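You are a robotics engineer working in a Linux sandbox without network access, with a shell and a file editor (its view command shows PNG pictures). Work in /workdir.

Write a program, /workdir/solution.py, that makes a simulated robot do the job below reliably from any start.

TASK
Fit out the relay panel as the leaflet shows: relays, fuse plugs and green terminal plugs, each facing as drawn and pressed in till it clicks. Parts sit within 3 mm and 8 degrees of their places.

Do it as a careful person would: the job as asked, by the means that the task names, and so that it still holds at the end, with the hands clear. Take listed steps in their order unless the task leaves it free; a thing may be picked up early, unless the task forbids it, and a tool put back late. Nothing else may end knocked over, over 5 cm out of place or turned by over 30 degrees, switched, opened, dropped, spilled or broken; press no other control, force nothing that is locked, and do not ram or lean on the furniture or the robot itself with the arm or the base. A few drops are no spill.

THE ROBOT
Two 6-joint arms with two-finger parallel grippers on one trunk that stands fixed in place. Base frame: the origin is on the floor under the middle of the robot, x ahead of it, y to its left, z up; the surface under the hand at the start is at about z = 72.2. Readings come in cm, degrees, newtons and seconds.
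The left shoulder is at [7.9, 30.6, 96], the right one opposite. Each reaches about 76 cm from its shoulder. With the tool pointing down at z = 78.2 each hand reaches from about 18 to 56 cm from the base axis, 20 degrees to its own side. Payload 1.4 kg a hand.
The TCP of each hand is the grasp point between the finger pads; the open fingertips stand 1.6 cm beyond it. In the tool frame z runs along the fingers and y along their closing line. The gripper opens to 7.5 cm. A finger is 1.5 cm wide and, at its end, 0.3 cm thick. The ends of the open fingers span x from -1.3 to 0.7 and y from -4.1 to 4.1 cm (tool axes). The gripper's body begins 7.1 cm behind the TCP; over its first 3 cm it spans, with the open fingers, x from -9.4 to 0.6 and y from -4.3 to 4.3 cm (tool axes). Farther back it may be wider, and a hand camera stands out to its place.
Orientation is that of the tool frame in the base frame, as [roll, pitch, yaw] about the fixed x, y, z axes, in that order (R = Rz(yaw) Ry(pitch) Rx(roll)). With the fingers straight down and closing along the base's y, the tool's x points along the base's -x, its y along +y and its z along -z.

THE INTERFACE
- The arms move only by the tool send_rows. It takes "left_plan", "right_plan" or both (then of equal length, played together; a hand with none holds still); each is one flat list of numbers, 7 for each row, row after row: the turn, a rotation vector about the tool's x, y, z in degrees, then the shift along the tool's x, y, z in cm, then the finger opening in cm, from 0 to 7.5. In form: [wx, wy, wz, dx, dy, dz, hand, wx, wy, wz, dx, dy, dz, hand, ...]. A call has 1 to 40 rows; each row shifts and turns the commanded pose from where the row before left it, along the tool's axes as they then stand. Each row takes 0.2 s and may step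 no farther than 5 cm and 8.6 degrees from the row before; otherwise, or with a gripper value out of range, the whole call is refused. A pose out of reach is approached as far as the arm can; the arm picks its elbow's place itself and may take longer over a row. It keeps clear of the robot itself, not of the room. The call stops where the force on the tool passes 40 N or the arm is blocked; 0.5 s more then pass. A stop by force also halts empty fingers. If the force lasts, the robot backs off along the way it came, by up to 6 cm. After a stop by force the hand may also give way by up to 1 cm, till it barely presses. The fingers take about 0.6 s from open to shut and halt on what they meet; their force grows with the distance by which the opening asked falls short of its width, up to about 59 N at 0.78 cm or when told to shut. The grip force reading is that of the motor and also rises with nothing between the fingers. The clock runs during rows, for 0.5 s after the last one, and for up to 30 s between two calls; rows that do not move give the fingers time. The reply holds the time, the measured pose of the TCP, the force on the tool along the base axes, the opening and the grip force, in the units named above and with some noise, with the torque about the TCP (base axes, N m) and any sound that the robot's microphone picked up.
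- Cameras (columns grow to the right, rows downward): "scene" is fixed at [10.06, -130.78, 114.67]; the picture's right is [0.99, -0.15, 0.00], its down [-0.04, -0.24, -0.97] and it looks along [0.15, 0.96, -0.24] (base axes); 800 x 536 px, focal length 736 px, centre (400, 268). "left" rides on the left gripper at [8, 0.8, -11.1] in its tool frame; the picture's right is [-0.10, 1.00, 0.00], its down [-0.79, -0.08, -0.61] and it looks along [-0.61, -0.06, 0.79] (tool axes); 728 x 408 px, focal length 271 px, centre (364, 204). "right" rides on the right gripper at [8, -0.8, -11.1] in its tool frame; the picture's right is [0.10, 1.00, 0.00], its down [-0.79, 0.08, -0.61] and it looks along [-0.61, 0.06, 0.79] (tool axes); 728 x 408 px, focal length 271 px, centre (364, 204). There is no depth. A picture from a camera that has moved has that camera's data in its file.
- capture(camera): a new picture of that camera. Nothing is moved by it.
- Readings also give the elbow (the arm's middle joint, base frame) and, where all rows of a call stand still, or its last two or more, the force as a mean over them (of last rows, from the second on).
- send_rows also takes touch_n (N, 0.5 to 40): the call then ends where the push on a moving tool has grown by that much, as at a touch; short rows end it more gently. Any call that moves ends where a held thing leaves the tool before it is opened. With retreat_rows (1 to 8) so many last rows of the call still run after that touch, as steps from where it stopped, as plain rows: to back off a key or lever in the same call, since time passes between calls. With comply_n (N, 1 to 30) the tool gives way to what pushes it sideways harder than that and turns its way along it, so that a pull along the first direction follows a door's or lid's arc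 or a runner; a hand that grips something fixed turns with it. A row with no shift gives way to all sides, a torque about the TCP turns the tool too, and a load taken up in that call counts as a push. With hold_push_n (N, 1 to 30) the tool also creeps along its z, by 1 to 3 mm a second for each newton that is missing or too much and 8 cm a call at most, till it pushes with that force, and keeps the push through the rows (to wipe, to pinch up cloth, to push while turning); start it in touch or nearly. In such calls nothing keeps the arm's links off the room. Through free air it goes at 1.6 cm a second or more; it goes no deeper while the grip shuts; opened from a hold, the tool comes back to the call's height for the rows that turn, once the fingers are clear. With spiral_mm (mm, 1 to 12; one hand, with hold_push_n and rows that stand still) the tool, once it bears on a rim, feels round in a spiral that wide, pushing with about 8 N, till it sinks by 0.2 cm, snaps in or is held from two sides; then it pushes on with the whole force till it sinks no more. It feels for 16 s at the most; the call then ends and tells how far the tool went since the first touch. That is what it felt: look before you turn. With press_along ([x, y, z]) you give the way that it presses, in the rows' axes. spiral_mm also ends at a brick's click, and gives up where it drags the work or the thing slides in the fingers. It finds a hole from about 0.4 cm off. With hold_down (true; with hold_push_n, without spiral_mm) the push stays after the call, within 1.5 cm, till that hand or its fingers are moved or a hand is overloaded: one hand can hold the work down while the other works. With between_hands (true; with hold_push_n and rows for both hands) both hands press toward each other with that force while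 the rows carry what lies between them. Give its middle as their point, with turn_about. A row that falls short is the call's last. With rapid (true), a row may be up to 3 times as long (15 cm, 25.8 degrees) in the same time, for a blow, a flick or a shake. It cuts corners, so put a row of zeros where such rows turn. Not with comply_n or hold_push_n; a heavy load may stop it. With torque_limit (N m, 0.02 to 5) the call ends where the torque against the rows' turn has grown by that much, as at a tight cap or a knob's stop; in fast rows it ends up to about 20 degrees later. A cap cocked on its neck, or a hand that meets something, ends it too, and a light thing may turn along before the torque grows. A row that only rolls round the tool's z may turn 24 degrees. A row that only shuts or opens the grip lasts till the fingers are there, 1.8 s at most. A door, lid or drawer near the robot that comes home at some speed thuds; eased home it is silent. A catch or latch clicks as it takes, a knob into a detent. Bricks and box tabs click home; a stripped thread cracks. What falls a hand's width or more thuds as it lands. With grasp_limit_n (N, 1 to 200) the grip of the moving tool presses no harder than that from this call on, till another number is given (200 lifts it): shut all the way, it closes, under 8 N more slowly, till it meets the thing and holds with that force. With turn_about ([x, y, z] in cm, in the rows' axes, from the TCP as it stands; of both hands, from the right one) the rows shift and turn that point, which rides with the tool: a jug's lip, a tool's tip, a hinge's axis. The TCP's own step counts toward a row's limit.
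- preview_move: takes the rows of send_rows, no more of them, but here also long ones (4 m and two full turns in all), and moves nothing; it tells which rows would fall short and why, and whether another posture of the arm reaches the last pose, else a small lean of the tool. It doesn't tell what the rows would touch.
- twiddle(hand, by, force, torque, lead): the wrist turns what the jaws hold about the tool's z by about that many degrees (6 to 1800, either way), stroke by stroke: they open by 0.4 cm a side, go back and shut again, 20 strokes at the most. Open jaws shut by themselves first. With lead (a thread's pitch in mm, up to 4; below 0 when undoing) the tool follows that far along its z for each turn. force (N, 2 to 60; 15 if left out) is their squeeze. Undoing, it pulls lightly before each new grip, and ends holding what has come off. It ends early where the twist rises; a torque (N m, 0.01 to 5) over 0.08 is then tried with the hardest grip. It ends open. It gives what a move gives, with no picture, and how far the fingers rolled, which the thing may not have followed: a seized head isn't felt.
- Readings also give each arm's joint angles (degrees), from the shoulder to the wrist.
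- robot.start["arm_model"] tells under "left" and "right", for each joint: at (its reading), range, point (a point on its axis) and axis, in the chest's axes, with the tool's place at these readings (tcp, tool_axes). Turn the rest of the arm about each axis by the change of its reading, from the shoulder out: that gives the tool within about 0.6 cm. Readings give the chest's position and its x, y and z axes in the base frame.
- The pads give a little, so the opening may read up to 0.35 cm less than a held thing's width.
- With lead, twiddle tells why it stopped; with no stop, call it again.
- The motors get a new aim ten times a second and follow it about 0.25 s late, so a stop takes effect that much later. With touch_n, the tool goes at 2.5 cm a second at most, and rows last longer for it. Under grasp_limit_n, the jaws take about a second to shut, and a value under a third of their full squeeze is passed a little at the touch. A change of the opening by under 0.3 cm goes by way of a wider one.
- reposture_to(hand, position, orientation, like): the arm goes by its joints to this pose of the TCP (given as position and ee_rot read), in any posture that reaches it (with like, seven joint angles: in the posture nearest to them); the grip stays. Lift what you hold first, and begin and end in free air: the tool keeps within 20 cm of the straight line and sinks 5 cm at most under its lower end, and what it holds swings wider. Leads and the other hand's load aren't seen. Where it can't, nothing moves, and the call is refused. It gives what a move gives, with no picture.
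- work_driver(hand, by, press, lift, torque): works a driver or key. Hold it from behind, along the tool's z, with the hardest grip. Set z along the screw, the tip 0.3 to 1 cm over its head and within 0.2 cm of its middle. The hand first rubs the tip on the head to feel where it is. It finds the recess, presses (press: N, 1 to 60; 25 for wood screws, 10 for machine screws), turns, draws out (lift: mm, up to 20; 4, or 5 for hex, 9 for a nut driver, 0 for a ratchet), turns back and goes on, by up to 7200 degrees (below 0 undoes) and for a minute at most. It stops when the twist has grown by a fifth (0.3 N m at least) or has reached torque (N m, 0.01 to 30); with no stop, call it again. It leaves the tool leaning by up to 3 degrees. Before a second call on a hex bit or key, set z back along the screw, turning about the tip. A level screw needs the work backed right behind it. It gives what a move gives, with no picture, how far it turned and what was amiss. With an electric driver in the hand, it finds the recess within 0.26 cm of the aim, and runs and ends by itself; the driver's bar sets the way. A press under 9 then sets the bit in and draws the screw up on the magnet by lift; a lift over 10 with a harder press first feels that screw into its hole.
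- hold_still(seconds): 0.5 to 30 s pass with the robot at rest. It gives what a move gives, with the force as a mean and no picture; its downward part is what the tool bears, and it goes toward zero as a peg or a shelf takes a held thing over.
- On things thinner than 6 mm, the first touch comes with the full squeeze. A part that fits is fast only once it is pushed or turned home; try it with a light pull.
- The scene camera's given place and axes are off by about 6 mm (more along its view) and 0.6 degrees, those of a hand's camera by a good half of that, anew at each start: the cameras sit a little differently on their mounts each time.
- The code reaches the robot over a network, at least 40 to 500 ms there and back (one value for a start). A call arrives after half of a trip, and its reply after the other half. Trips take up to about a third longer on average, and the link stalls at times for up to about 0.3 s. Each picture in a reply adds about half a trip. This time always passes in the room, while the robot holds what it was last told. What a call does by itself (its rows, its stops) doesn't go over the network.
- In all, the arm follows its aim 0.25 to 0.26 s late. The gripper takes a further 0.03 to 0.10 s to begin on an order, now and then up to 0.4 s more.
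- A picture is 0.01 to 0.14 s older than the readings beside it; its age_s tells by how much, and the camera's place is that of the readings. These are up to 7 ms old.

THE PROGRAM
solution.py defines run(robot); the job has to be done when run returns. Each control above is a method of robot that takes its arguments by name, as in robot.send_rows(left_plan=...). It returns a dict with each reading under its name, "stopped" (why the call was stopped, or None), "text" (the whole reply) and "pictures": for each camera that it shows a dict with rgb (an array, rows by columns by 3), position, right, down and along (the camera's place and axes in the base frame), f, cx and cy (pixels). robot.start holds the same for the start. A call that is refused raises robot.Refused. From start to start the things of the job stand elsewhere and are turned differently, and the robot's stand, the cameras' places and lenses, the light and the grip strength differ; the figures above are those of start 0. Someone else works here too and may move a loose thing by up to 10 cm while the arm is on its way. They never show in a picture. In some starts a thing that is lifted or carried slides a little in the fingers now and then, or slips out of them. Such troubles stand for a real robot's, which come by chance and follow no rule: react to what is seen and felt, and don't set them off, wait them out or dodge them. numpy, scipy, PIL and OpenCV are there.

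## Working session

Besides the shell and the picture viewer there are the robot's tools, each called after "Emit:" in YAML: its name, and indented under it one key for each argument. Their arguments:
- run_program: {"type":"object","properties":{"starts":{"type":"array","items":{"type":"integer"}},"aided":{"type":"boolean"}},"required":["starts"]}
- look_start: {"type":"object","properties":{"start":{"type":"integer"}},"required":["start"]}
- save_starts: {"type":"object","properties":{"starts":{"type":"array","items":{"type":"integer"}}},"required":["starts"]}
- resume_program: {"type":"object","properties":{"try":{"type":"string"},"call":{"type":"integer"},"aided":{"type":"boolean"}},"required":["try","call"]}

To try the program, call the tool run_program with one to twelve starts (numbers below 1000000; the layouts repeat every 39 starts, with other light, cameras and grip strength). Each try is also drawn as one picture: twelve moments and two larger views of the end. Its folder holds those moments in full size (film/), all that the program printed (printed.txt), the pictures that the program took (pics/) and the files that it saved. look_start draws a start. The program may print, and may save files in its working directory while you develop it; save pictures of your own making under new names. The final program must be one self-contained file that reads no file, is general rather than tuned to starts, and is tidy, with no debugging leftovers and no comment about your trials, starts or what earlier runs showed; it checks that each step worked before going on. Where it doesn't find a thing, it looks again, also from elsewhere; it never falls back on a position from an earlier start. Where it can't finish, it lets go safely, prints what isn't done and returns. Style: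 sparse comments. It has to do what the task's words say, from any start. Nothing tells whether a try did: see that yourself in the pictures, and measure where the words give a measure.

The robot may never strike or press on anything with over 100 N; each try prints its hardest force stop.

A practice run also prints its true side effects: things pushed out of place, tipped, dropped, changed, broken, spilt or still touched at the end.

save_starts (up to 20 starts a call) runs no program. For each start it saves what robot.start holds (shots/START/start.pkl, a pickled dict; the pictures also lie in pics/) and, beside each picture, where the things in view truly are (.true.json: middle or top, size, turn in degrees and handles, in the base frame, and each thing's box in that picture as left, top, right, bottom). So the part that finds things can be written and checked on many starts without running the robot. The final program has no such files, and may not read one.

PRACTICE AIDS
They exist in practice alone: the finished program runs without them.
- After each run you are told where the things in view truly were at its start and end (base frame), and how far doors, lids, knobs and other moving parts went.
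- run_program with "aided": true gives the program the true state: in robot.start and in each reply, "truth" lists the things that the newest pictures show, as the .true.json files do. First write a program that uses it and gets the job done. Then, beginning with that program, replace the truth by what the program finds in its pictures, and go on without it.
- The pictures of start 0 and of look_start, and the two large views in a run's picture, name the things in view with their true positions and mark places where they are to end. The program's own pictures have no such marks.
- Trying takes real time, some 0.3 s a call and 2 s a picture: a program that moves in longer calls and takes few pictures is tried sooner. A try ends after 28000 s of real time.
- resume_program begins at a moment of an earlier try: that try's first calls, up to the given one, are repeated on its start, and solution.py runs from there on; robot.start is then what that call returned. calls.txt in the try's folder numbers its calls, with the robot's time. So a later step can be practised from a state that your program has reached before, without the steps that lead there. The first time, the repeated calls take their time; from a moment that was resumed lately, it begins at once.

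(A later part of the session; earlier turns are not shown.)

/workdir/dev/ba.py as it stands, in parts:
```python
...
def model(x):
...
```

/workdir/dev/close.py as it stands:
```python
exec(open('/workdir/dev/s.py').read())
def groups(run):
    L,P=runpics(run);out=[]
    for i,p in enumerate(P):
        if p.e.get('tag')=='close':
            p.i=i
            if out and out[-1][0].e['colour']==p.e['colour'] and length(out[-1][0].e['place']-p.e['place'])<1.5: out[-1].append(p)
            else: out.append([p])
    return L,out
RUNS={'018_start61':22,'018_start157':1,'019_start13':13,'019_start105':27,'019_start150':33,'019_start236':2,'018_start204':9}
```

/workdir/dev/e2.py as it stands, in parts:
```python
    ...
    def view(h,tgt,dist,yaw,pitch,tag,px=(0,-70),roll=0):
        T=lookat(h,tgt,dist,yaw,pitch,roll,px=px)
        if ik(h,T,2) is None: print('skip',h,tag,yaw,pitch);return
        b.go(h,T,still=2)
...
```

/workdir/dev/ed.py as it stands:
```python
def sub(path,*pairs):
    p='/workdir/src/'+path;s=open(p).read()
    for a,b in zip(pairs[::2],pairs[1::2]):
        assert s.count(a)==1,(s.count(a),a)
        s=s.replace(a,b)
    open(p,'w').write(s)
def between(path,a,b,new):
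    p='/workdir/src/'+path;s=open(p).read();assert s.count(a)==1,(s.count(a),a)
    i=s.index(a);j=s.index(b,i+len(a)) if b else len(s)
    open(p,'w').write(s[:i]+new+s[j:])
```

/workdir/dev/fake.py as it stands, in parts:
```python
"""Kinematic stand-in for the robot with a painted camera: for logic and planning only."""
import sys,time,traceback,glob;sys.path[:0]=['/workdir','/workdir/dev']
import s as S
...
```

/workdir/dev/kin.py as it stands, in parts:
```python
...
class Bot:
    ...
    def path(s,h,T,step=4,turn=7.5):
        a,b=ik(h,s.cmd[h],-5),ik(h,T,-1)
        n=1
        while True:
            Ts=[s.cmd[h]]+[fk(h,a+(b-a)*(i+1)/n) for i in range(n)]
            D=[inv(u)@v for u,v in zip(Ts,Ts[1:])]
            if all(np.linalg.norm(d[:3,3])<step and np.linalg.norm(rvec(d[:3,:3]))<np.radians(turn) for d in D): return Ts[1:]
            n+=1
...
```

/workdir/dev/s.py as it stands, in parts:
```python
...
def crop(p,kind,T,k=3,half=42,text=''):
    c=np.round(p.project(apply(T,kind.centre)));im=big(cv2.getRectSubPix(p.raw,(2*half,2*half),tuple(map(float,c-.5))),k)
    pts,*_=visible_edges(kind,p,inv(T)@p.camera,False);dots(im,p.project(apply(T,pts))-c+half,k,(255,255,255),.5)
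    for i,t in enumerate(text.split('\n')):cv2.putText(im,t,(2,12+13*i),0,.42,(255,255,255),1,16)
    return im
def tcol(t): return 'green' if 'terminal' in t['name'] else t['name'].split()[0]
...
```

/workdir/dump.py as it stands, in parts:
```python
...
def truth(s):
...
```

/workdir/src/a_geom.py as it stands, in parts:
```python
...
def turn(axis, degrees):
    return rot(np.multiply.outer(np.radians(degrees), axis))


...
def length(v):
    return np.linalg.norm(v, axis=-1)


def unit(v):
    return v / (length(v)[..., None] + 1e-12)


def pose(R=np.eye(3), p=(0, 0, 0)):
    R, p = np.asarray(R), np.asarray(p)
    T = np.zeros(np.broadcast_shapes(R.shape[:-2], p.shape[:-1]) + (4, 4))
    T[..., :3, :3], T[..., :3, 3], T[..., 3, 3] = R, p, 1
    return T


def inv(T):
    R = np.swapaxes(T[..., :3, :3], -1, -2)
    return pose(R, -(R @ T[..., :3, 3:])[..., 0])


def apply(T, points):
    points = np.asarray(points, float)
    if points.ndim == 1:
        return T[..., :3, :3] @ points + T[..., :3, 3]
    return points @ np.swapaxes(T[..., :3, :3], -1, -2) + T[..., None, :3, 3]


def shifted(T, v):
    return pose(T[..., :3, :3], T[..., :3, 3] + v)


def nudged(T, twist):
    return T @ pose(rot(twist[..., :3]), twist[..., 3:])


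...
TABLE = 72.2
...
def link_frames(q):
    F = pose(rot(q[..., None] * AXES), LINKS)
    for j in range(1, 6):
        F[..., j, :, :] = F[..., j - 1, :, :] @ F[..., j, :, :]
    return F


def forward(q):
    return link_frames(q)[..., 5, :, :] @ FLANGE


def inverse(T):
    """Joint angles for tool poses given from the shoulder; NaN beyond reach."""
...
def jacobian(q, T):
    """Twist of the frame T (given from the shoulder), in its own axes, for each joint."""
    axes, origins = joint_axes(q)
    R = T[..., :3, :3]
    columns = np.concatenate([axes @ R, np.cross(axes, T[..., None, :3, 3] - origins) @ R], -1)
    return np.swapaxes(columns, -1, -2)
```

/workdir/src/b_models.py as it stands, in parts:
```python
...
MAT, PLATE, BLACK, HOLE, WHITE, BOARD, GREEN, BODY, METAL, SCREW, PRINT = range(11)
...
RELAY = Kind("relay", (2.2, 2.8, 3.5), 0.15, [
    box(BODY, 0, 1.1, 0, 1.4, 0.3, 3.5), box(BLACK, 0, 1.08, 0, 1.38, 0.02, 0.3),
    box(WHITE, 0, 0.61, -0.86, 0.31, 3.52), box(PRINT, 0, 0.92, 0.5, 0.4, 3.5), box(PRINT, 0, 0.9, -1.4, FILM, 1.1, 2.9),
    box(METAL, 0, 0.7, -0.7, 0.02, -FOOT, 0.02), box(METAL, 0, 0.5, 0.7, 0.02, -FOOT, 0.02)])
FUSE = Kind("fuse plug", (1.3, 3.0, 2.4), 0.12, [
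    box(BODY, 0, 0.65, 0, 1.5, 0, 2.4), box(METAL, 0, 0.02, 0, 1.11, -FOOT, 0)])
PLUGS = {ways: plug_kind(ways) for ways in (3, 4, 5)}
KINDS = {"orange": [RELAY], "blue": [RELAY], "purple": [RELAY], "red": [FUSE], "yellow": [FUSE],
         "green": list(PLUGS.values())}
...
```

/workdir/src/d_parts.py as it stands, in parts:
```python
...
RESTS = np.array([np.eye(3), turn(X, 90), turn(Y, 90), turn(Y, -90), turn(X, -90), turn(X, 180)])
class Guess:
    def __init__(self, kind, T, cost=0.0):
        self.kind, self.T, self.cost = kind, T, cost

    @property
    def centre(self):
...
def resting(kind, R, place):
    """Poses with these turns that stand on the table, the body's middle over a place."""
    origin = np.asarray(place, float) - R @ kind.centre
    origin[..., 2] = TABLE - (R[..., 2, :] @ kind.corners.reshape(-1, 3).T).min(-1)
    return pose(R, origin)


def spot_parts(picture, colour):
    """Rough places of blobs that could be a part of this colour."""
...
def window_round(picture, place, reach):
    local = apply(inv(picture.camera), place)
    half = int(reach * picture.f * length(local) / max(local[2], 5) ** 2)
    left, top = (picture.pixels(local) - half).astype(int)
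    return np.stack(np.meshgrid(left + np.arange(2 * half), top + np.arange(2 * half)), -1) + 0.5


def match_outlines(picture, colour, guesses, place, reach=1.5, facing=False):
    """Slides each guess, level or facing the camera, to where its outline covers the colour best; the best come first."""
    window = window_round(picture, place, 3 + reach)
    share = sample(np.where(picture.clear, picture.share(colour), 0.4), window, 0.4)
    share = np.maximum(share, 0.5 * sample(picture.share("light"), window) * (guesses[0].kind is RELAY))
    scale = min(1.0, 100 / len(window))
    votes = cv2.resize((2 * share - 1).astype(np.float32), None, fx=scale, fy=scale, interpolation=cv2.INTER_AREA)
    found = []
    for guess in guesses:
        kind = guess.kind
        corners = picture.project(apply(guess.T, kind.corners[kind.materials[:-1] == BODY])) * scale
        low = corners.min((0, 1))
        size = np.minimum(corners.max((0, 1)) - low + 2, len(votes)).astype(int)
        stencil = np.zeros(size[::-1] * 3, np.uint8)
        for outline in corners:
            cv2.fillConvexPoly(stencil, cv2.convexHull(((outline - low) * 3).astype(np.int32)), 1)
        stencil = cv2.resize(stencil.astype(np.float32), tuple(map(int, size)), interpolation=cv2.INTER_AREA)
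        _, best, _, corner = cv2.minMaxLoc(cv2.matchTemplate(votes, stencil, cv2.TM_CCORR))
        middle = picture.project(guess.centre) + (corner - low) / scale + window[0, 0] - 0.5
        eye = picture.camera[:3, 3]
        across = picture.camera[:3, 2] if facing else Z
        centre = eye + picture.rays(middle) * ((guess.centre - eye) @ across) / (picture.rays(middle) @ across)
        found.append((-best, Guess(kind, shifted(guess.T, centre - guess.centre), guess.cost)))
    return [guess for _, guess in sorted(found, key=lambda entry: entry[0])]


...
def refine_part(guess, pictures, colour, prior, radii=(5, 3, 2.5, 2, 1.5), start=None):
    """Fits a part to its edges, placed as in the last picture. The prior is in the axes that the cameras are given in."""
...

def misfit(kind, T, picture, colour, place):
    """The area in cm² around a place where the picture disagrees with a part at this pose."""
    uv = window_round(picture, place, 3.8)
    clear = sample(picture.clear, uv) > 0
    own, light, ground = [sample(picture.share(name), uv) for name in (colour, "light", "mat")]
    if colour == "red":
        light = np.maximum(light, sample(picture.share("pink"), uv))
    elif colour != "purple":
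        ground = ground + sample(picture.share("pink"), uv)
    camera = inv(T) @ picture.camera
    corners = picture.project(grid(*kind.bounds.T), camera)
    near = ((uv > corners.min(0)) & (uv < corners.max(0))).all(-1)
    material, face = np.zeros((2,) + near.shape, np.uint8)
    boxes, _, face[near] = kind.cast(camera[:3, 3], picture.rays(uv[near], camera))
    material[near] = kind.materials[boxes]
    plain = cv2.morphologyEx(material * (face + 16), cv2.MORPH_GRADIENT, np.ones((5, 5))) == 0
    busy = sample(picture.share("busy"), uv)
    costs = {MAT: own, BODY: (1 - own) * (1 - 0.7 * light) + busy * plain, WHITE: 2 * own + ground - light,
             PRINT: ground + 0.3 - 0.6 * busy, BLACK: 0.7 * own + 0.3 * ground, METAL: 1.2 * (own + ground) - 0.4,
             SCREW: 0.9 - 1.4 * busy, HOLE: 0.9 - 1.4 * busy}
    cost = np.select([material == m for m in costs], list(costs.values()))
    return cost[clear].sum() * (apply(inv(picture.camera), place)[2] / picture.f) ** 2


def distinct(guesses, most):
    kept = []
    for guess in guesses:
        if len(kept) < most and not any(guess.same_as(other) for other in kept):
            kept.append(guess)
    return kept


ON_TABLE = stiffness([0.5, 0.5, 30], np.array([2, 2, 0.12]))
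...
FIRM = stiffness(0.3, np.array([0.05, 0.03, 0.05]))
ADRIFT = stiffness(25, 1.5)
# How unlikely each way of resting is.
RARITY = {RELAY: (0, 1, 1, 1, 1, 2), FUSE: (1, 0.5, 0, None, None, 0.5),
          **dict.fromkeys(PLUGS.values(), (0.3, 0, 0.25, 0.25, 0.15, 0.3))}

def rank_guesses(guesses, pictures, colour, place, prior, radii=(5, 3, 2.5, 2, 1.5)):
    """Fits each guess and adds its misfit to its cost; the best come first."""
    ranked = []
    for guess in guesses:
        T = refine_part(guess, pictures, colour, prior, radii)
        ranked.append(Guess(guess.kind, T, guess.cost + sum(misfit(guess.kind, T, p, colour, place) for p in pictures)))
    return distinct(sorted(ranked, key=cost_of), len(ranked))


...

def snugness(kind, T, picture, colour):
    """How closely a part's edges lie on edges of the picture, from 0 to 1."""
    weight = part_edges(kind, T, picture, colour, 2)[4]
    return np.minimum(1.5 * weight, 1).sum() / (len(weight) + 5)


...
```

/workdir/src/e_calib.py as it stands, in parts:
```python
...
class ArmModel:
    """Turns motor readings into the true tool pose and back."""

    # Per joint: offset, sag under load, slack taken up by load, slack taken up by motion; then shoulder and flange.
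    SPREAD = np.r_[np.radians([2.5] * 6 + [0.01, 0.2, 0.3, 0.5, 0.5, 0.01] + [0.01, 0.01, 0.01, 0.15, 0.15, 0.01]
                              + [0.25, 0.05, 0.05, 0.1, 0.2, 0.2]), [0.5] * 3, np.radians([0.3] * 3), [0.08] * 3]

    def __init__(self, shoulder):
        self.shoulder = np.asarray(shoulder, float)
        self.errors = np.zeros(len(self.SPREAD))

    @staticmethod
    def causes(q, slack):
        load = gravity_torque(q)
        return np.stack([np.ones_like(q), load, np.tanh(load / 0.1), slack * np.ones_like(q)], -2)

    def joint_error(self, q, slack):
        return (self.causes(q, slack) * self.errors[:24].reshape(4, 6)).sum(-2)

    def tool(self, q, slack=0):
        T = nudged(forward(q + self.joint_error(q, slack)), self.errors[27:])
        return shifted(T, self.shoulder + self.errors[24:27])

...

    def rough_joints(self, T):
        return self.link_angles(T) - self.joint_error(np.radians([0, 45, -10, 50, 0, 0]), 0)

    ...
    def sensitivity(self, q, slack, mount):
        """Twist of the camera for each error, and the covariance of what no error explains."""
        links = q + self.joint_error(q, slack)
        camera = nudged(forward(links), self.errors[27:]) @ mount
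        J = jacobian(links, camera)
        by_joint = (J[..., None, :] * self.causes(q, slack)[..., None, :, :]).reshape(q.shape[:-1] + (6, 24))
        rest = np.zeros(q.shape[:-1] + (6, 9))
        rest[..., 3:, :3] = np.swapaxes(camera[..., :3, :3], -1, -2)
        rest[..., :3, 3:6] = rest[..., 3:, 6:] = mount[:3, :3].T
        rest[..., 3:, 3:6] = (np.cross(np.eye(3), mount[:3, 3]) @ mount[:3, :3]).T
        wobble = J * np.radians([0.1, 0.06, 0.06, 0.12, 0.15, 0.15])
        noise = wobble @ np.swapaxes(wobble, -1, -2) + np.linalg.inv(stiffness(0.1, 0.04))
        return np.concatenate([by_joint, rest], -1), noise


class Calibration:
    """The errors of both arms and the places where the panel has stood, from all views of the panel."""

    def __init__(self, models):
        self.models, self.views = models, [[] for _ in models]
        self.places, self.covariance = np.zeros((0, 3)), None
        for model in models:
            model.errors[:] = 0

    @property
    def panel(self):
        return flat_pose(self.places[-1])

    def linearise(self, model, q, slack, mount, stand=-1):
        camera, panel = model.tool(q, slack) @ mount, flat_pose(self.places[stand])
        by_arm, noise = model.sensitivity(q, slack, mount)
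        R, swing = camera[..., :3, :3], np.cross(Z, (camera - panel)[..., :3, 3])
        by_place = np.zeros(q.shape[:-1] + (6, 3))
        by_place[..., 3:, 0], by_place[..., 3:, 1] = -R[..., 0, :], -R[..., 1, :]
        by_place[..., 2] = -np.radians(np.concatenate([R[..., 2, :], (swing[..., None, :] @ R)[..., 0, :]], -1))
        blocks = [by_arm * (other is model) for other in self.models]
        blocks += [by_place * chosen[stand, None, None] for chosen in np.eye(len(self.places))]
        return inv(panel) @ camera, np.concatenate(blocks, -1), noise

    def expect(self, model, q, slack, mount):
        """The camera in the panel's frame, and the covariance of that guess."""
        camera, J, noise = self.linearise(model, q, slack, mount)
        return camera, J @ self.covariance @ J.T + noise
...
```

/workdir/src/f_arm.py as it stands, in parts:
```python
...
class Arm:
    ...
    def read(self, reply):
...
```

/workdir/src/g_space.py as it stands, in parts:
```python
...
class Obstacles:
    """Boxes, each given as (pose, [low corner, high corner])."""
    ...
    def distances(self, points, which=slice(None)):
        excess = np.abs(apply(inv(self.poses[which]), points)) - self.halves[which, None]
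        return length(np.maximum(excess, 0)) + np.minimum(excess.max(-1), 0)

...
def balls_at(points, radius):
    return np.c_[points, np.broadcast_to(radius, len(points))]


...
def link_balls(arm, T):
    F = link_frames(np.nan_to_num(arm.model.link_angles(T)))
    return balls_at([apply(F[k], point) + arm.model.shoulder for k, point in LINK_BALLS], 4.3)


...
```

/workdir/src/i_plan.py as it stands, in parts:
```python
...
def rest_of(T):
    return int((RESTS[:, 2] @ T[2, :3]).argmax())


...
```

View /workdir/v/a.png

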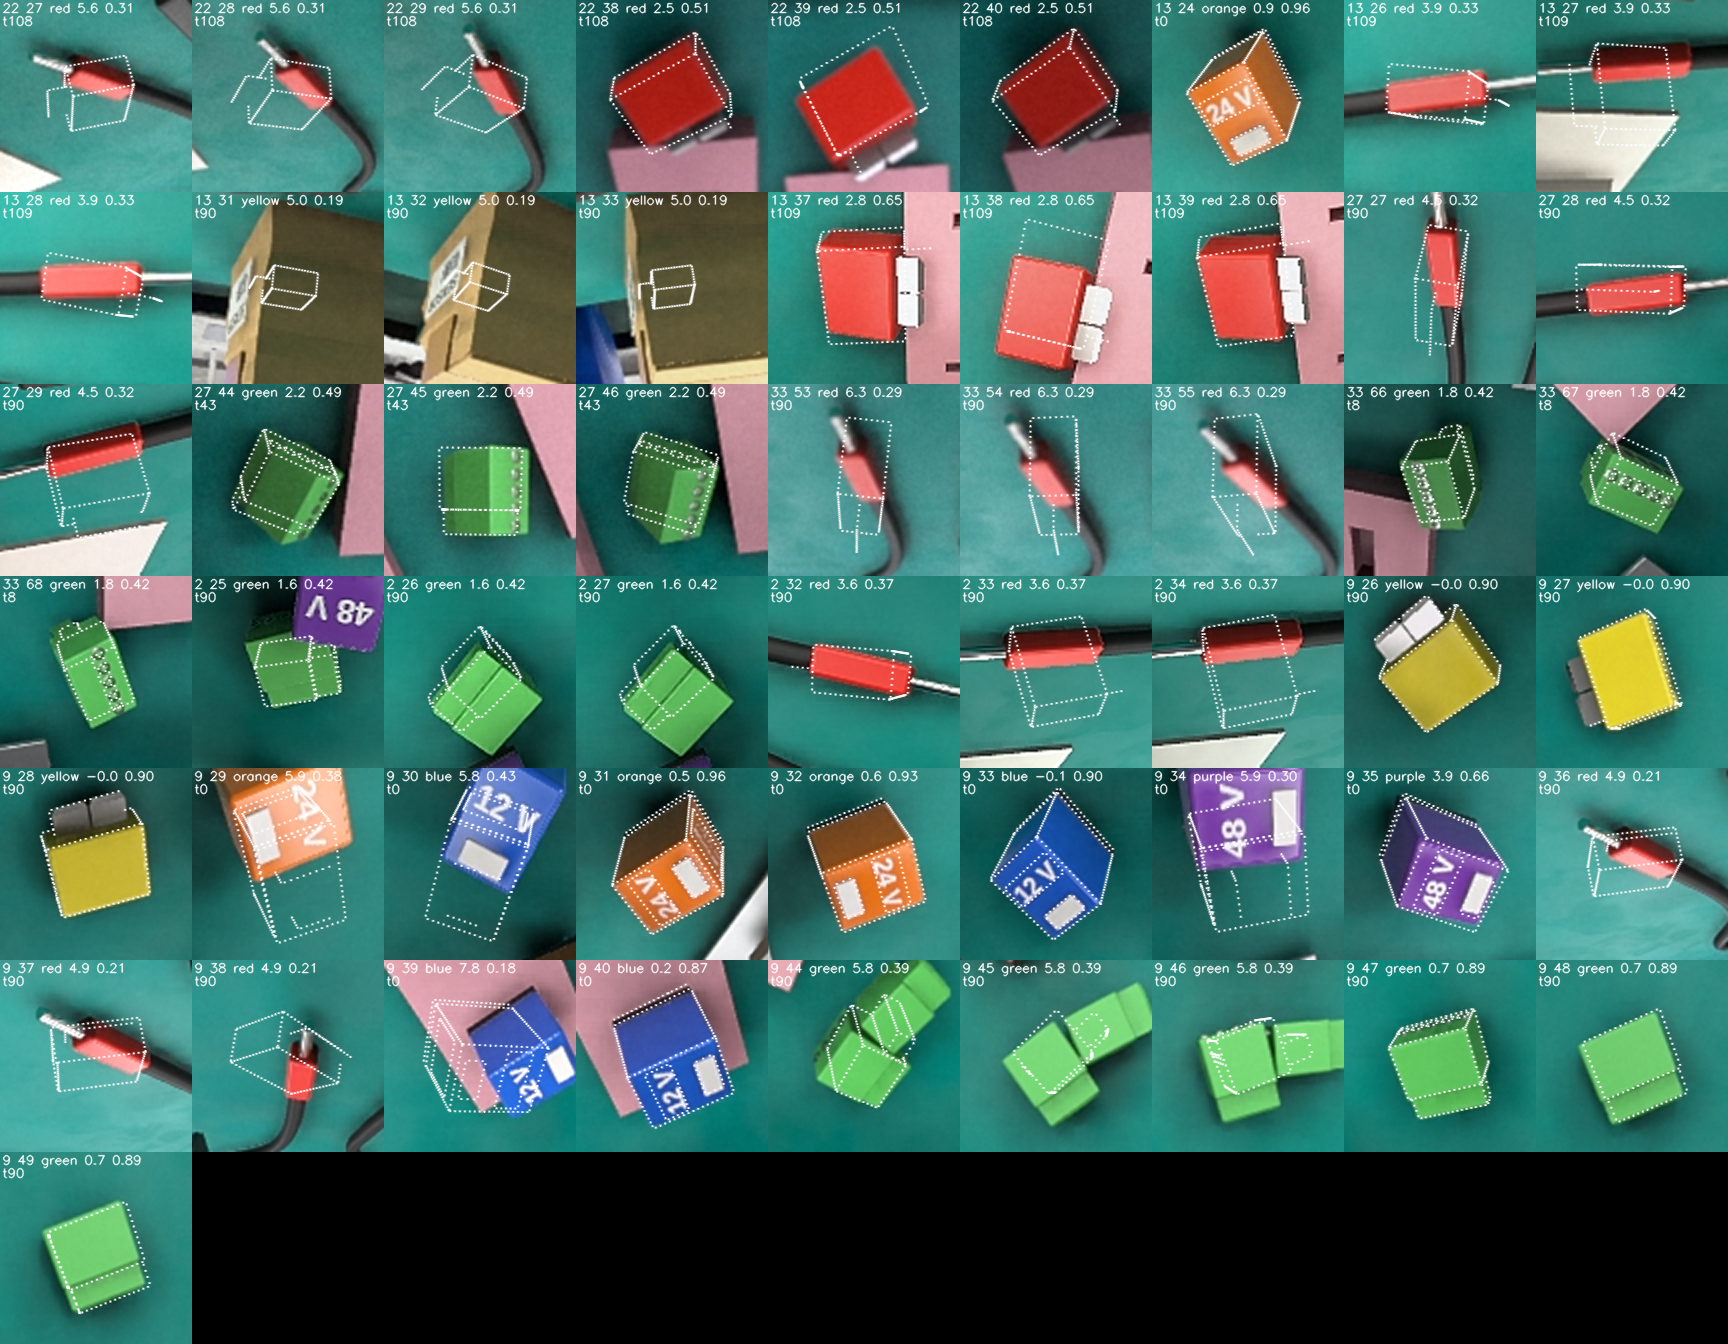

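```bash
cd /workdir && export OPENBLAS_NUM_THREADS=1 && cp -r src /tmp/src_020 && cat > /tmp/e.py <<'E'
import sys;sys.path[:0]=['/workdir/dev']
from ed import *
between('e_calib.py','    # Per joint: offset','    def __init__(self, shoulder)','''    # Per joint: offset, sag under load, slack taken up by load, slack taken up by motion; then the shoulder's twist.
    SPREAD = np.r_[np.radians([2.5, 1.3, 1.3, 2.8, 2.2, 2.2, 0.01, 0.06, 0.08, 0.15, 0.15, 0.01,
                               0.01, 0.01, 0.01, 0.3, 0.2, 0.01, 0.12, 0.05, 0.05, 0.1, 0.2, 0.2,
                               0.3, 1.0, 0.01]), 0.5, 0.5, 0.5]

''')
sub('e_calib.py','load / 0.1)','load / 0.3)')
between('e_calib.py','    def tool(self, q','    def rough_joints','''    @property
    def base(self):
        return nudged(pose(p=self.shoulder), self.errors[24:])

    def tool(self, q, slack=0):
        return self.base @ forward(q + self.joint_error(q, slack))

    def link_angles(self, T):
        return inverse(inv(self.base) @ T)

''')
between('e_calib.py','        camera = nudged(forward(links)','        wobble =','''        camera = forward(links) @ mount
        J, R = jacobian(links, camera), camera[..., :3, :3]
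        by_joint = (J[..., None, :] * self.causes(q, slack)[..., None, :, :]).reshape(q.shape[:-1] + (6, 24))
        by_base = np.block([[R, np.cross(np.eye(3), camera[..., None, :3, 3]) @ R], [0 * R, R]])
''')
sub('e_calib.py','np.concatenate([by_joint, rest], -1)','np.concatenate([by_joint, np.swapaxes(by_base, -1, -2)], -1)')
E
cat dev/ed.py; python3 /tmp/e.py; sed -n 1,50p src/e_calib.py | grep -n "def " ; cat dev/fake.py
```

```text
def sub(path,*pairs):
    p='/workdir/src/'+path;s=open(p).read()
    for a,b in zip(pairs[::2],pairs[1::2]):
        assert s.count(a)==1,(s.count(a),a)
        s=s.replace(a,b)
    open(p,'w').write(s)
def between(path,a,b,new):
    p='/workdir/src/'+path;s=open(p).read();assert s.count(a)==1,(s.count(a),a)
    i=s.index(a);j=s.index(b,i+len(a)) if b else len(s)
    open(p,'w').write(s[:i]+new+s[j:])
11:    def __init__(self, shoulder):
16:    def causes(q, slack):
20:    def joint_error(self, q, slack):
24:    def base(self):
27:    def tool(self, q, slack=0):
30:    def link_angles(self, T):
33:    def rough_joints(self, T):
36:    def joints(self, T, slack=0):
39:    def sensitivity(self, q, slack, mount):
"""Kinematic stand-in for the robot with a painted camera: for logic and planning only."""
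import sys,time,traceback,glob;sys.path[:0]=['/workdir','/workdir/dev']
import s as S
from s import *
RGB=dict(orange=(225,120,30),blue=(35,90,200),purple=(140,60,180),red=(225,40,35),yellow=(225,200,30),green=(95,190,85))
MC={PLATE:(170,168,165),BLACK:(50,50,50),HOLE:(12,12,12),WHITE:(228,225,220),BOARD:(45,90,48),GREEN:(85,175,75),METAL:(190,190,190),SCREW:(110,110,110)}
def scene(s,seed=0):
    tr=truth(s%39);rng=np.random.default_rng(s+seed);parts=[];fix=[]
    pt=[t for t in tr if 'panel' in t['name']][0];panel=flat_pose([*pt['centre'][:2],pt['yaw']]);sheet=flat_pose([pt['centre'][0]+19,pt['centre'][1]-7,-90])
    for t in tr:
        n=t['name']
        if 'strip' in n: h=np.array(t['size'])/2;fix.append((flat_pose([*t['centre'][:2],t['yaw']]),np.array([[-h[0],-h[1],0],[h[0],h[1],1.4]])))
        elif n=='leaflet': sheet=flat_pose([*t['centre'][:2],t['yaw']])@pose(p=(0,-9.65,0))
        elif n.endswith(('relay','fuse plug','terminal plug')):
            k=RELAY if 'relay' in n else FUSE if 'fuse' in n else PLUGS[dict(thr=3,fou=4,fiv=5)[n[:3]]]
            R=turn(Z,t['yaw'])@turn(X,t['tilt']) if k is not FUSE else turn(Z,rng.uniform(0,360))@turn(Y,90)
            parts.append(dict(k=k,c=tcol(t),T=pose(R,t['centre']-R@k.bounds.mean(0)),by={},seated=False))
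    return panel,sheet,fix,parts
class Fake:
    class Refused(Exception):pass
    def __init__(s,n):
        rng=s.rng=np.random.default_rng(n);s.panel,s.sheet,s.fix,s.parts=scene(n);s.clock=0;s.npic=0;s.ncall=0;s.hits=[];st=start(n%39)
        s.m={h:ArmModel((6,30*d,96)) for h,d in SIDES.items()};s.q={h:readq(st,h) for h in SIDES};s.cmd={h:forward(s.q[h]) for h in SIDES};s.w={h:7.5 for h in SIDES}
        for m in s.m.values():m.errors[:12]=rng.normal(size=12)*ArmModel.SPREAD[:12]*.6
        s.mount={h:nudged(nominal_mount(d),rng.normal(size=6)*[.002,.002,.002,.2,.2,.3]) for h,d in SIDES.items()};s.start=s.reply()
    def tool(s,h):return s.m[h].tool(s.q[h])
    def reply(s,**k):
        r={'stopped':None,'text':' '.join(k),'clock':round(s.clock,1),'chest position':[0,0,96],**k}
        for h,d in SIDES.items():
            T=forward(s.q[h]);a=np.degrees(s.q[h]);r.update({h+'_position':T[:3,3]+s.m[h].shoulder,h+'_ee_rot':Rotation.from_matrix(T[:3,:3]).as_euler('xyz',degrees=True),h+'_width':s.w[h],h+'_force':[0,0,0],h+'_joint angles':[-d*a[0],a[1],0,a[2]+90,a[3],d*a[4]+90,-d*a[5]]})
        return r
    def step(s,h,T):
        q=inverse(T)
        if leeway(q)<-2:return False
        s.cmd[h]=T;f=friction(q);s.q[h]=np.clip(s.q[h],q-f,q+f);t=s.tool(h)
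        for p in s.parts:
            if h in p['by'] and not p['seated']:p['T']=t@p['by'][h]
        class A:model=s.m[h];mount=s.mount[h]
        it=[('table',pose(p=TABLE*Z),[(-200,-200,-20),(200,200,0)]),('sheet',s.sheet@SHEET,[(-21,0,-5),(21,29.7,0)])]+[('strip',*f) for f in s.fix]+[('panel',s.panel,b) for b in PANEL.boxes]+[(p['c'],p['T'],p['k'].bounds) for p in s.parts if not p['by']]
        B=moved(t,hand_balls(A,s.w[h]))
        if (B[:,2]-B[:,3]).min()<80 or B[:,0].max()>50:
            d=(Obstacles([i[1:] for i in it]).distances(B[:,:3])-B[:,3]*.7).min(1)
            if d.min()<-.12:s.hits.append((it[d.argmin()][0],round(float(d.min()),1),s.npic))
        return True
    def grip(s,h,w):
        t=s.tool(h);s.w[h]=w
        for p in s.parts:
            L=inv(t)@p['T'];k=p['k'];ax=abs(L[1,:3]).argmax();sp=np.ptp(k.bounds,axis=0)[ax]
            if h in p['by']:
                if w>sp:
                    del p['by'][h]
                    if not p['by'] and not p['seated']:
                        u=p['T'][:3,:3]@RESTS[rest_of(p['T']),2];R=rot(unit(np.cross(u,Z))*np.arccos(min(u[2],1)))@p['T'][:3,:3];p['T']=resting(k,R,apply(p['T'],k.centre))
                else:s.w[h]=sp-.1
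            elif w<sp-.2 and Obstacles([(L,k.bounds)]).distances(np.array([[0,0,1.3],[-.5,0,.8],[.4,0,1.3]])).min()<-.05:
                u=L[:3,ax]*np.sign(L[1,ax]);c=apply(L,k.bounds.mean(0));R=rot(unit(np.cross(u,Y))*np.arccos(min(u[1],1)))@L[:3,:3];p['by'][h]=pose(R,c*(1,0,1)-R@k.bounds.mean(0));s.w[h]=sp-.1
    def send_rows(s,**k):
        h='left' if 'left_plan' in k else 'right';rows=np.array(k[h+'_plan']).reshape(-1,7);assert len(rows)<=40 and length(rows[:,:3]).max()<8.6 and length(rows[:,3:6]).max()<5 and 0<=rows[:,6].min() and rows[:,6].max()<=7.5;s.clock+=.7;s.ncall+=1
        for r in rows:
            s.clock+=.2;s.grip(h,r[6])
            if not s.step(h,nudged(s.cmd[h],np.r_[np.radians(r[:3]),r[3:6]])):return s.reply(**{'out of reach':1})
            for p in s.parts:
              if h in p['by'] and not p['seated']:
                for st in sum(leaflet_steps(),[]):
                  for f in symmetries(p['k']):
                    G=s.panel@st.T@f;D=inv(G)@p['T'];tip=apply(D,-FOOT*Z)
                    if st.kind is p['k'] and st.colour==p['c'] and length(tip[:2])<.3 and tip[2]<-.6 and angle_between(G,p['T'])<6:
                        s.q[h]=s.m[h].joints(G@inv(p['by'][h]));s.cmd[h]=forward(s.q[h]);p['T']=G;p['seated']=True;s.clock+=4;return s.reply(heard='snap')
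        return s.reply()
    def reposture_to(s,hand,position,orientation):
        s.step(hand,pose(Rotation.from_euler('xyz',orientation,degrees=True).as_matrix(),position-s.m[hand].shoulder));s.clock+=1;return s.reply()
    def capture(s,camera):
        s.npic+=1;C=s.tool(camera)@s.mount[camera];Ci=inv(C);K=2;im=np.full((408*K,728*K,3),150,np.uint8)
        def poly(P,col):
            L=apply(Ci,P);o=[]
            for a,b in zip(L,np.roll(L,-1,0)):
                if a[2]>1:o.append(a)
                if (a[2]>1)!=(b[2]>1):o.append(a+(b-a)*(1-a[2])/(b[2]-a[2]))
            if len(o)>2:o=np.array(o);cv2.fillPoly(im,[(((o[:,:2]/o[:,2:]*271.2+(364,204))*K-.5)*8).round().astype(np.int32)],tuple(map(float,col)),8,3)
        def cube(T,b,col):
            e=apply(inv(T),C[:3,3])
            for a in range(3):
                for i in(0,1):
                    if (e[a]-b[i][a])*(2*i-1)>0:
                        v=[(b[0][j]+.008,b[1][j]-.008) for j in range(3)];v[a]=(b[i][a],);n=T[:3,a]*(2*i-1);poly(apply(T,grid(*v)[[0,1,3,2]]),np.array(col)*(.7+.3*n[2]+.1*n[0]+.05*n[1]))
        poly(np.array([[17,-55,TABLE],[95,-55,TABLE],[95,70,TABLE],[17,70,TABLE]]),(25,140,125));cube(s.panel,PANEL.boxes[0],MC[PLATE])
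        for T,b in s.fix:cube(T,b,(235,165,178))
        far=lambda T,b:-length((apply(T,np.mean(b,0))-C[:3,3])[:2])
        D=[((0 if p['T'][2,3]<74.6 and length((p['T'][:3,3]-C[:3,3])[:2])>length((s.panel[:3,3]-C[:3,3])[:2]) else 9,-length(p['T'][:3,3]-C[:3,3])),p) for p in s.parts]+[((round(b[0,2]/.8),far(s.panel,b)) if b[1,2]-b[0,2]>.05 else (round(b[0,2]/.8)-.5,0),(b,m)) for b,m in list(zip(PANEL.boxes,PANEL.materials))[1:]]
        poly(apply(s.sheet@SHEET,[(-21,0,0),(21,0,0),(21,29.7,0),(-21,29.7,0)]),(220,218,212))
        for _,p in sorted(D,key=lambda d:d[0]):
            if isinstance(p,tuple):cube(s.panel,p[0],MC[p[1]]);continue
            k=p['k'];e=apply(inv(p['T']),C[:3,3]);b0=k.boxes[0]
            for i in sorted(range(len(k.boxes)),key=lambda i:0 if i==0 else (1 if (((k.boxes[i,0]>b0[1]-.02)&(e>b0[1]))|((k.boxes[i,1]<b0[0]+.02)&(e<b0[0]))).any() else -i)):
                m=k.materials[i];c=np.array(RGB[p['c']]);cube(p['T'],k.boxes[i],c if m==BODY else c*.8+45 if m==PRINT else MC[m])
        for h in sorted(SIDES,key=lambda h:h==camera):
            t=s.tool(h);e=apply(inv(t),C[:3,3])
            for rim in finger_rims(s.w[h]):
                if h==camera and any(h in p['by'] for p in s.parts):rim=np.vstack([rim[4:],rim[-1]*(1,0,1)+rim[4]*Y])
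                elif h!=camera and e[1]/rim[4,1]<1:continue
                poly(apply(t,rim),(42,42,42))
            cube(t,[(-7.4,-s.w[h]/2-2.3,-11),(.7,s.w[h]/2+2.3,-5.4)],(55,55,55))
        im[335*K:,250*K:480*K]=45
        im=cv2.GaussianBlur(cv2.resize(im,(728,408),interpolation=cv2.INTER_AREA),(0,0),.5);s.last=im
        return {'pictures':{camera:dict(rgb=im,f=271.2,cx=364.,cy=204.)}}
if __name__=='__main__':
    import os,io,contextlib;os.chdir('/tmp');code=compile(open('/workdir/solution.py').read(),'/workdir/solution.py','exec')
    for n in map(int,sys.argv[1:]):
        r=Fake(n);t=time.time();g={'__name__':'sol'};exec(code,g)
        with open(f'/tmp/fake{n}.txt','w') as f,contextlib.redirect_stdout(f):
            try:g['run'](r)
            except Exception:traceback.print_exc(limit=-3)
        cv2.imwrite('/workdir/v/f.png',r.last[:,:,::-1])
        print(n,'seated',sum(p['seated'] for p in r.parts),'of',len(r.parts),'clock',round(r.clock),'pics',r.npic,'calls',r.ncall,'cpu',round(time.time()-t),'hits',list({(a,c):(a,b,c) for a,b,c in r.hits}.values())[:6],flush=True)
```

```bash
cd /workdir && export OPENBLAS_NUM_THREADS=1 && cat > /tmp/e.py <<'E'
import sys;sys.path[:0]=['/workdir/dev']
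from ed import *
f='d_parts.py'
sub(f,'''        self.kind, self.T, self.cost = kind, T, cost
''','''        self.kind, self.T, self.cost = kind, T, cost
        self.cover = self.snug = 0.0
''',
'''        found.append((-best, Guess(kind, shifted(guess.T, centre - guess.centre), guess.cost)))
    return [guess for _, guess in sorted(found, key=lambda entry: entry[0])]
''','''        found.append(Guess(kind, shifted(guess.T, centre - guess.centre), guess.cost))
        found[-1].cover = best * (apply(inv(picture.camera), place)[2] / picture.f / scale) ** 2
    return found


def best_covers(guesses, most):
    return distinct(sorted(guesses, key=lambda guess: -guess.cover), most)
''','covers the colour best; the best come first."""','covers the colour best."""')
between(f,'def misfit(','    clear = sample','''def misfit(kind, T, picture, colour):
    """The area in cm² in and around a part where the picture disagrees with it."""
    centre = apply(T, kind.centre)
    uv, scale = window_round(picture, centre, 3.4), picture.f / apply(inv(picture.camera), centre)[2]
''')
sub(f,'''    costs = {MAT: own, ''','''    around = cv2.distanceTransform((material == MAT).astype(np.uint8), cv2.DIST_L2, 3) < 0.6 * scale
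    costs = {MAT: own * around, ''','''    return cost[clear].sum() * (apply(inv(picture.camera), place)[2] / picture.f) ** 2''','''    return cost[clear].sum() / scale ** 2''')
between(f,'def rank_guesses(','def snugness','''def rank_guesses(guesses, picture, colour):
    """Fits each guess at its height and tilt and adds to its cost; the best come first."""
    for guess in guesses:
        guess.T = refine_part(guess, [picture], colour, ON_TABLE)
        guess.snug = snugness(guess.kind, guess.T, picture, colour)
        guess.cost += misfit(guess.kind, guess.T, picture, colour) + SNUG * (1 - guess.snug)
    return distinct(sorted(guesses, key=cost_of), len(guesses))


def review(guesses, picture, colour):
    return rank_guesses(match_outlines(picture, colour, guesses, guesses[0].centre, 1.2), picture, colour)


def identify(picture, colour, kinds, place, on_strip):
    """Ranks the ways in which a part of this colour may be resting near a place."""
    guesses = []
    for kind in kinds:
        for rest, rarity in enumerate(RARITY[kind]):
            if rarity is not None:
                poses = resting(kind, turn(Z, np.arange(0, 360, 15)) @ RESTS[rest], place)
                options = [Guess(kind, T, rarity) for T in shifted(poses, Z * on_strip * (1.4 if rest else 0.65))]
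                guesses += best_covers(match_outlines(picture, colour, options, place), 3 if colour == "green" else 4)
    return rank_guesses(guesses, picture, colour)


def crossing(pictures, points):
    """Where the lines of sight to these points meet."""
    eyes = np.array([picture.camera[:3, 3] for picture in pictures])
    sights = unit(np.array(points) - eyes)
    across = 1.002 * np.eye(3) - sights[:, None] * sights[:, :, None]
    return np.linalg.solve(across.sum(0), np.einsum("nij,nj->i", across, points))


def identify_leaning(pictures, colour, kinds, place):
    """Likely poses of a part at any height and tilt, from several sides."""
    def placed(kind, turns, place):
        options = [Guess(kind, pose(R, place - R @ kind.centre)) for R in turns]
        for option, views in zip(options, zip(*[match_outlines(p, colour, options, place, facing=True) for p in pictures])):
            option.T = shifted(option.T, crossing(pictures, [view.centre for view in views]) - place)
            option.cover = sum(view.cover for view in views)
        return options

    def fitted(guesses, radii):
        for guess in guesses:
            guess.T = refine_part(guess, pictures, colour, ADRIFT, radii)
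        return guesses

    turns = Rotation.from_quat(np.random.default_rng(0).normal(size=(500, 4))).as_matrix()
    guesses = []
    for kind in kinds:
        place = best_covers(placed(kind, turns[:20], place), 1)[0].centre
        options = fitted(best_covers(placed(kind, turns, place), 16), (5, 4, 3, 2.5, 2))
        for rough in review(options, pictures[-1], colour)[:2]:
            twins = placed(kind, rough.T[:3, :3] @ Rotation.create_group("O").as_matrix(), rough.centre)
            options += fitted(best_covers(twins, 8), (5, 4, 3, 2.5, 2))
        guesses += fitted(review(options, pictures[-1], colour)[:6], (3, 2.5, 2, 1.5))
    return guesses


''')
sub(f,'ADRIFT = ','SNUG = 2\nADRIFT = ')
sub('g_space.py','''    F = link_frames(np.nan_to_num(arm.model.link_angles(T)))
    return balls_at([apply(F[k], point) + arm.model.shoulder for''','''    F = arm.model.base @ link_frames(np.nan_to_num(arm.model.link_angles(T)))
    return balls_at([apply(F[k], point) for''')
E
python3 /tmp/e.py; cat > dev/idt.py <<'E'
exec(open('/workdir/dev/close.py').read())
def right(g,t):
    if g.kind is not (RELAY if 'relay' in t['name'] else FUSE if 'fuse' in t['name'] else PLUGS[dict(thr=3,fou=4,fiv=5)[t['name'][:3]]]): return False
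    if abs(np.degrees(np.arccos(g.T[2,2]))-t['tilt'])>12: return False
    if abs(g.T[2,0])>.8: return True
    d=(np.degrees(np.arctan2(g.T[1,0],g.T[0,0]))-t['yaw']+180)%360-180
    return abs(d)<15
D=[]
for run,lay in RUNS.items():
    L,G=groups(run)
    for g in G:
        col=g[0].e['colour']
        for p in g:
            place=p.e['place']
            s=[x for x in spot_parts(p,col) if length(x-place)<3]
            if s: place=min(s,key=lambda x:length(x-place))
            t=min((t for t in truth(lay) if tcol(t)==col),key=lambda t:length(np.array(t['centre'])-place))
            if length(np.array(t['centre'])-place)>3 or 3<t['tilt']%90<87 or not s: continue
            on=bool(L['strips']) and Obstacles(L['strips']).distances(np.r_[place[:2],TABLE+.7][None]).min()<-.3
            D.append((lay,p,col,place,on))
for SNUG in map(float,sys.argv[1:]):
    M=[];out=''
    for lay,p,col,place,on in D:
        r=identify(p,col,KINDS[col],place,on)
        t=min((t for t in truth(lay) if tcol(t)==col),key=lambda t:length(np.array(t['centre'])-r[0].centre))
        m=r[1].cost-r[0].cost
        if not right(r[0],t): out+=f' [{lay}/{p.i} {col[0]} m{m:.1f} s{r[0].snug:.2f}]'
        elif col=='green': M.append(m)
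    print(SNUG,len(D),np.percentile(M,[10,30,50]).round(2),out)
E
python3 dev/idt.py 0 1.5 & python3 dev/idt.py 3 5; wait
```

```text
0.0 115 [0.21 0.44 0.65]  [2/25 g m0.1 s0.42] [9/44 g m0.1 s0.39] [9/46 g m0.3 s0.84]
1.5 115 [0.39 0.64 0.83]  [2/25 g m0.1 s0.42] [9/44 g m0.1 s0.55] [9/46 g m0.4 s0.84]
3.0 115 [0.44 0.76 0.98]  [9/44 g m0.2 s0.55] [9/46 g m0.5 s0.84]
5.0 115 [0.53 0.91 1.18]  [9/44 g m0.2 s0.55] [9/46 g m0.5 s0.84]
```

```bash
cd /workdir && export OPENBLAS_NUM_THREADS=1 && cat > /tmp/e.py <<'E'
import sys;sys.path[:0]=['/workdir/dev']
from ed import *
sub('d_parts.py','SNUG = 2\n','','SNUG * ','3 * ')
E
python3 /tmp/e.py; cat > dev/lean.py <<'E'
exec(open('/workdir/dev/close.py').read())
ims=[]
for run,ii in (('018_start61',(27,38)),('019_start13',(26,37)),('019_start105',(44,)),('019_start150',(66,)),('019_start236',(25,)),('018_start204',(44,))):
    L,G=groups(run);lay=RUNS[run]
    for g in G:
        if g[0].i not in ii: continue
        g=g[:2];col=g[0].e['colour'];place=g[0].e['place'];t0=time.time()
        a=[Guess(x.kind,x.T,RARITY[x.kind][rest_of(x.T)]) for p in g for x in identify(p,col,KINDS[col],place,False)[:8]]
        b=[Guess(x.kind,x.T,0) for x in identify_leaning(g,col,KINDS[col],place)]
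        t=min((t for t in truth(lay) if tcol(t)==col),key=lambda t:length(np.array(t['centre'])-place))
        for p in g:
            a=review(a,p,col);b=review(b,p,col);ims.append(crop(p,b[0].kind,b[0].T,2,44,f'{lay} {p.i} {b[0].snug:.2f}'))
        print(lay,g[0].i,t['name'][:5],t['tilt'],t['centre'][2],'flat %.1f %.2f'%(a[0].cost,a[0].snug),'lean',[(x.kind.name[:2],round(float(x.cost),1),round(float(x.snug),2),round(np.degrees(np.arccos(x.T[2,2]))),round(float(apply(x.T,x.kind.bounds.mean(0))[2]),1)) for x in b[:2]],round(time.time()-t0))
cv2.imwrite('v/a.png',np.vstack([np.hstack((ims+[ims[0]*0]*9)[k:k+8]) for k in range(0,len(ims),8)]))
E
python3 dev/lean.py
```

```text
22 27 red f 108 73.3 flat 16.7 0.14 lean [('fu', 7.2, 0.59, 101, 70.3), ('fu', 7.2, 0.7, 139, 71.0)] 2
22 38 red f 108 73.3 flat 3.6 0.74 lean [('fu', 0.7, 0.93, 109, 73.4), ('fu', 4.2, 0.59, 112, 73.5)] 2
13 26 red f 109 73.3 flat 15.9 0.21 lean [('fu', 12.5, 0.5, 118, 72.0), ('fu', 13.5, 0.52, 110, 71.8)] 2
13 37 red f 109 73.3 flat 3.2 0.82 lean [('fu', 1.2, 0.9, 106, 73.1), ('fu', 5.0, 0.72, 91, 72.9)] 2
27 44 five  43 73.1 flat 7.4 0.63 lean [('5 ', 2.2, 0.9, 42, 73.0), ('5 ', 5.8, 0.73, 91, 72.9)] 8
33 66 five  8 73.5 flat 4.0 0.71 lean [('5 ', 1.6, 0.91, 8, 73.6), ('4 ', 3.6, 0.81, 8, 73.7)] 9
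2 25 five  90 73.0 flat 4.2 0.85 lean [('5 ', 4.4, 0.84, 88, 73.1), ('4 ', 6.1, 0.59, 107, 73.4)] 8
9 44 three 90 73.0 flat 4.6 0.92 lean [('4 ', 4.5, 0.93, 91, 72.8), ('4 ', 5.3, 0.83, 95, 72.9)] 8
```

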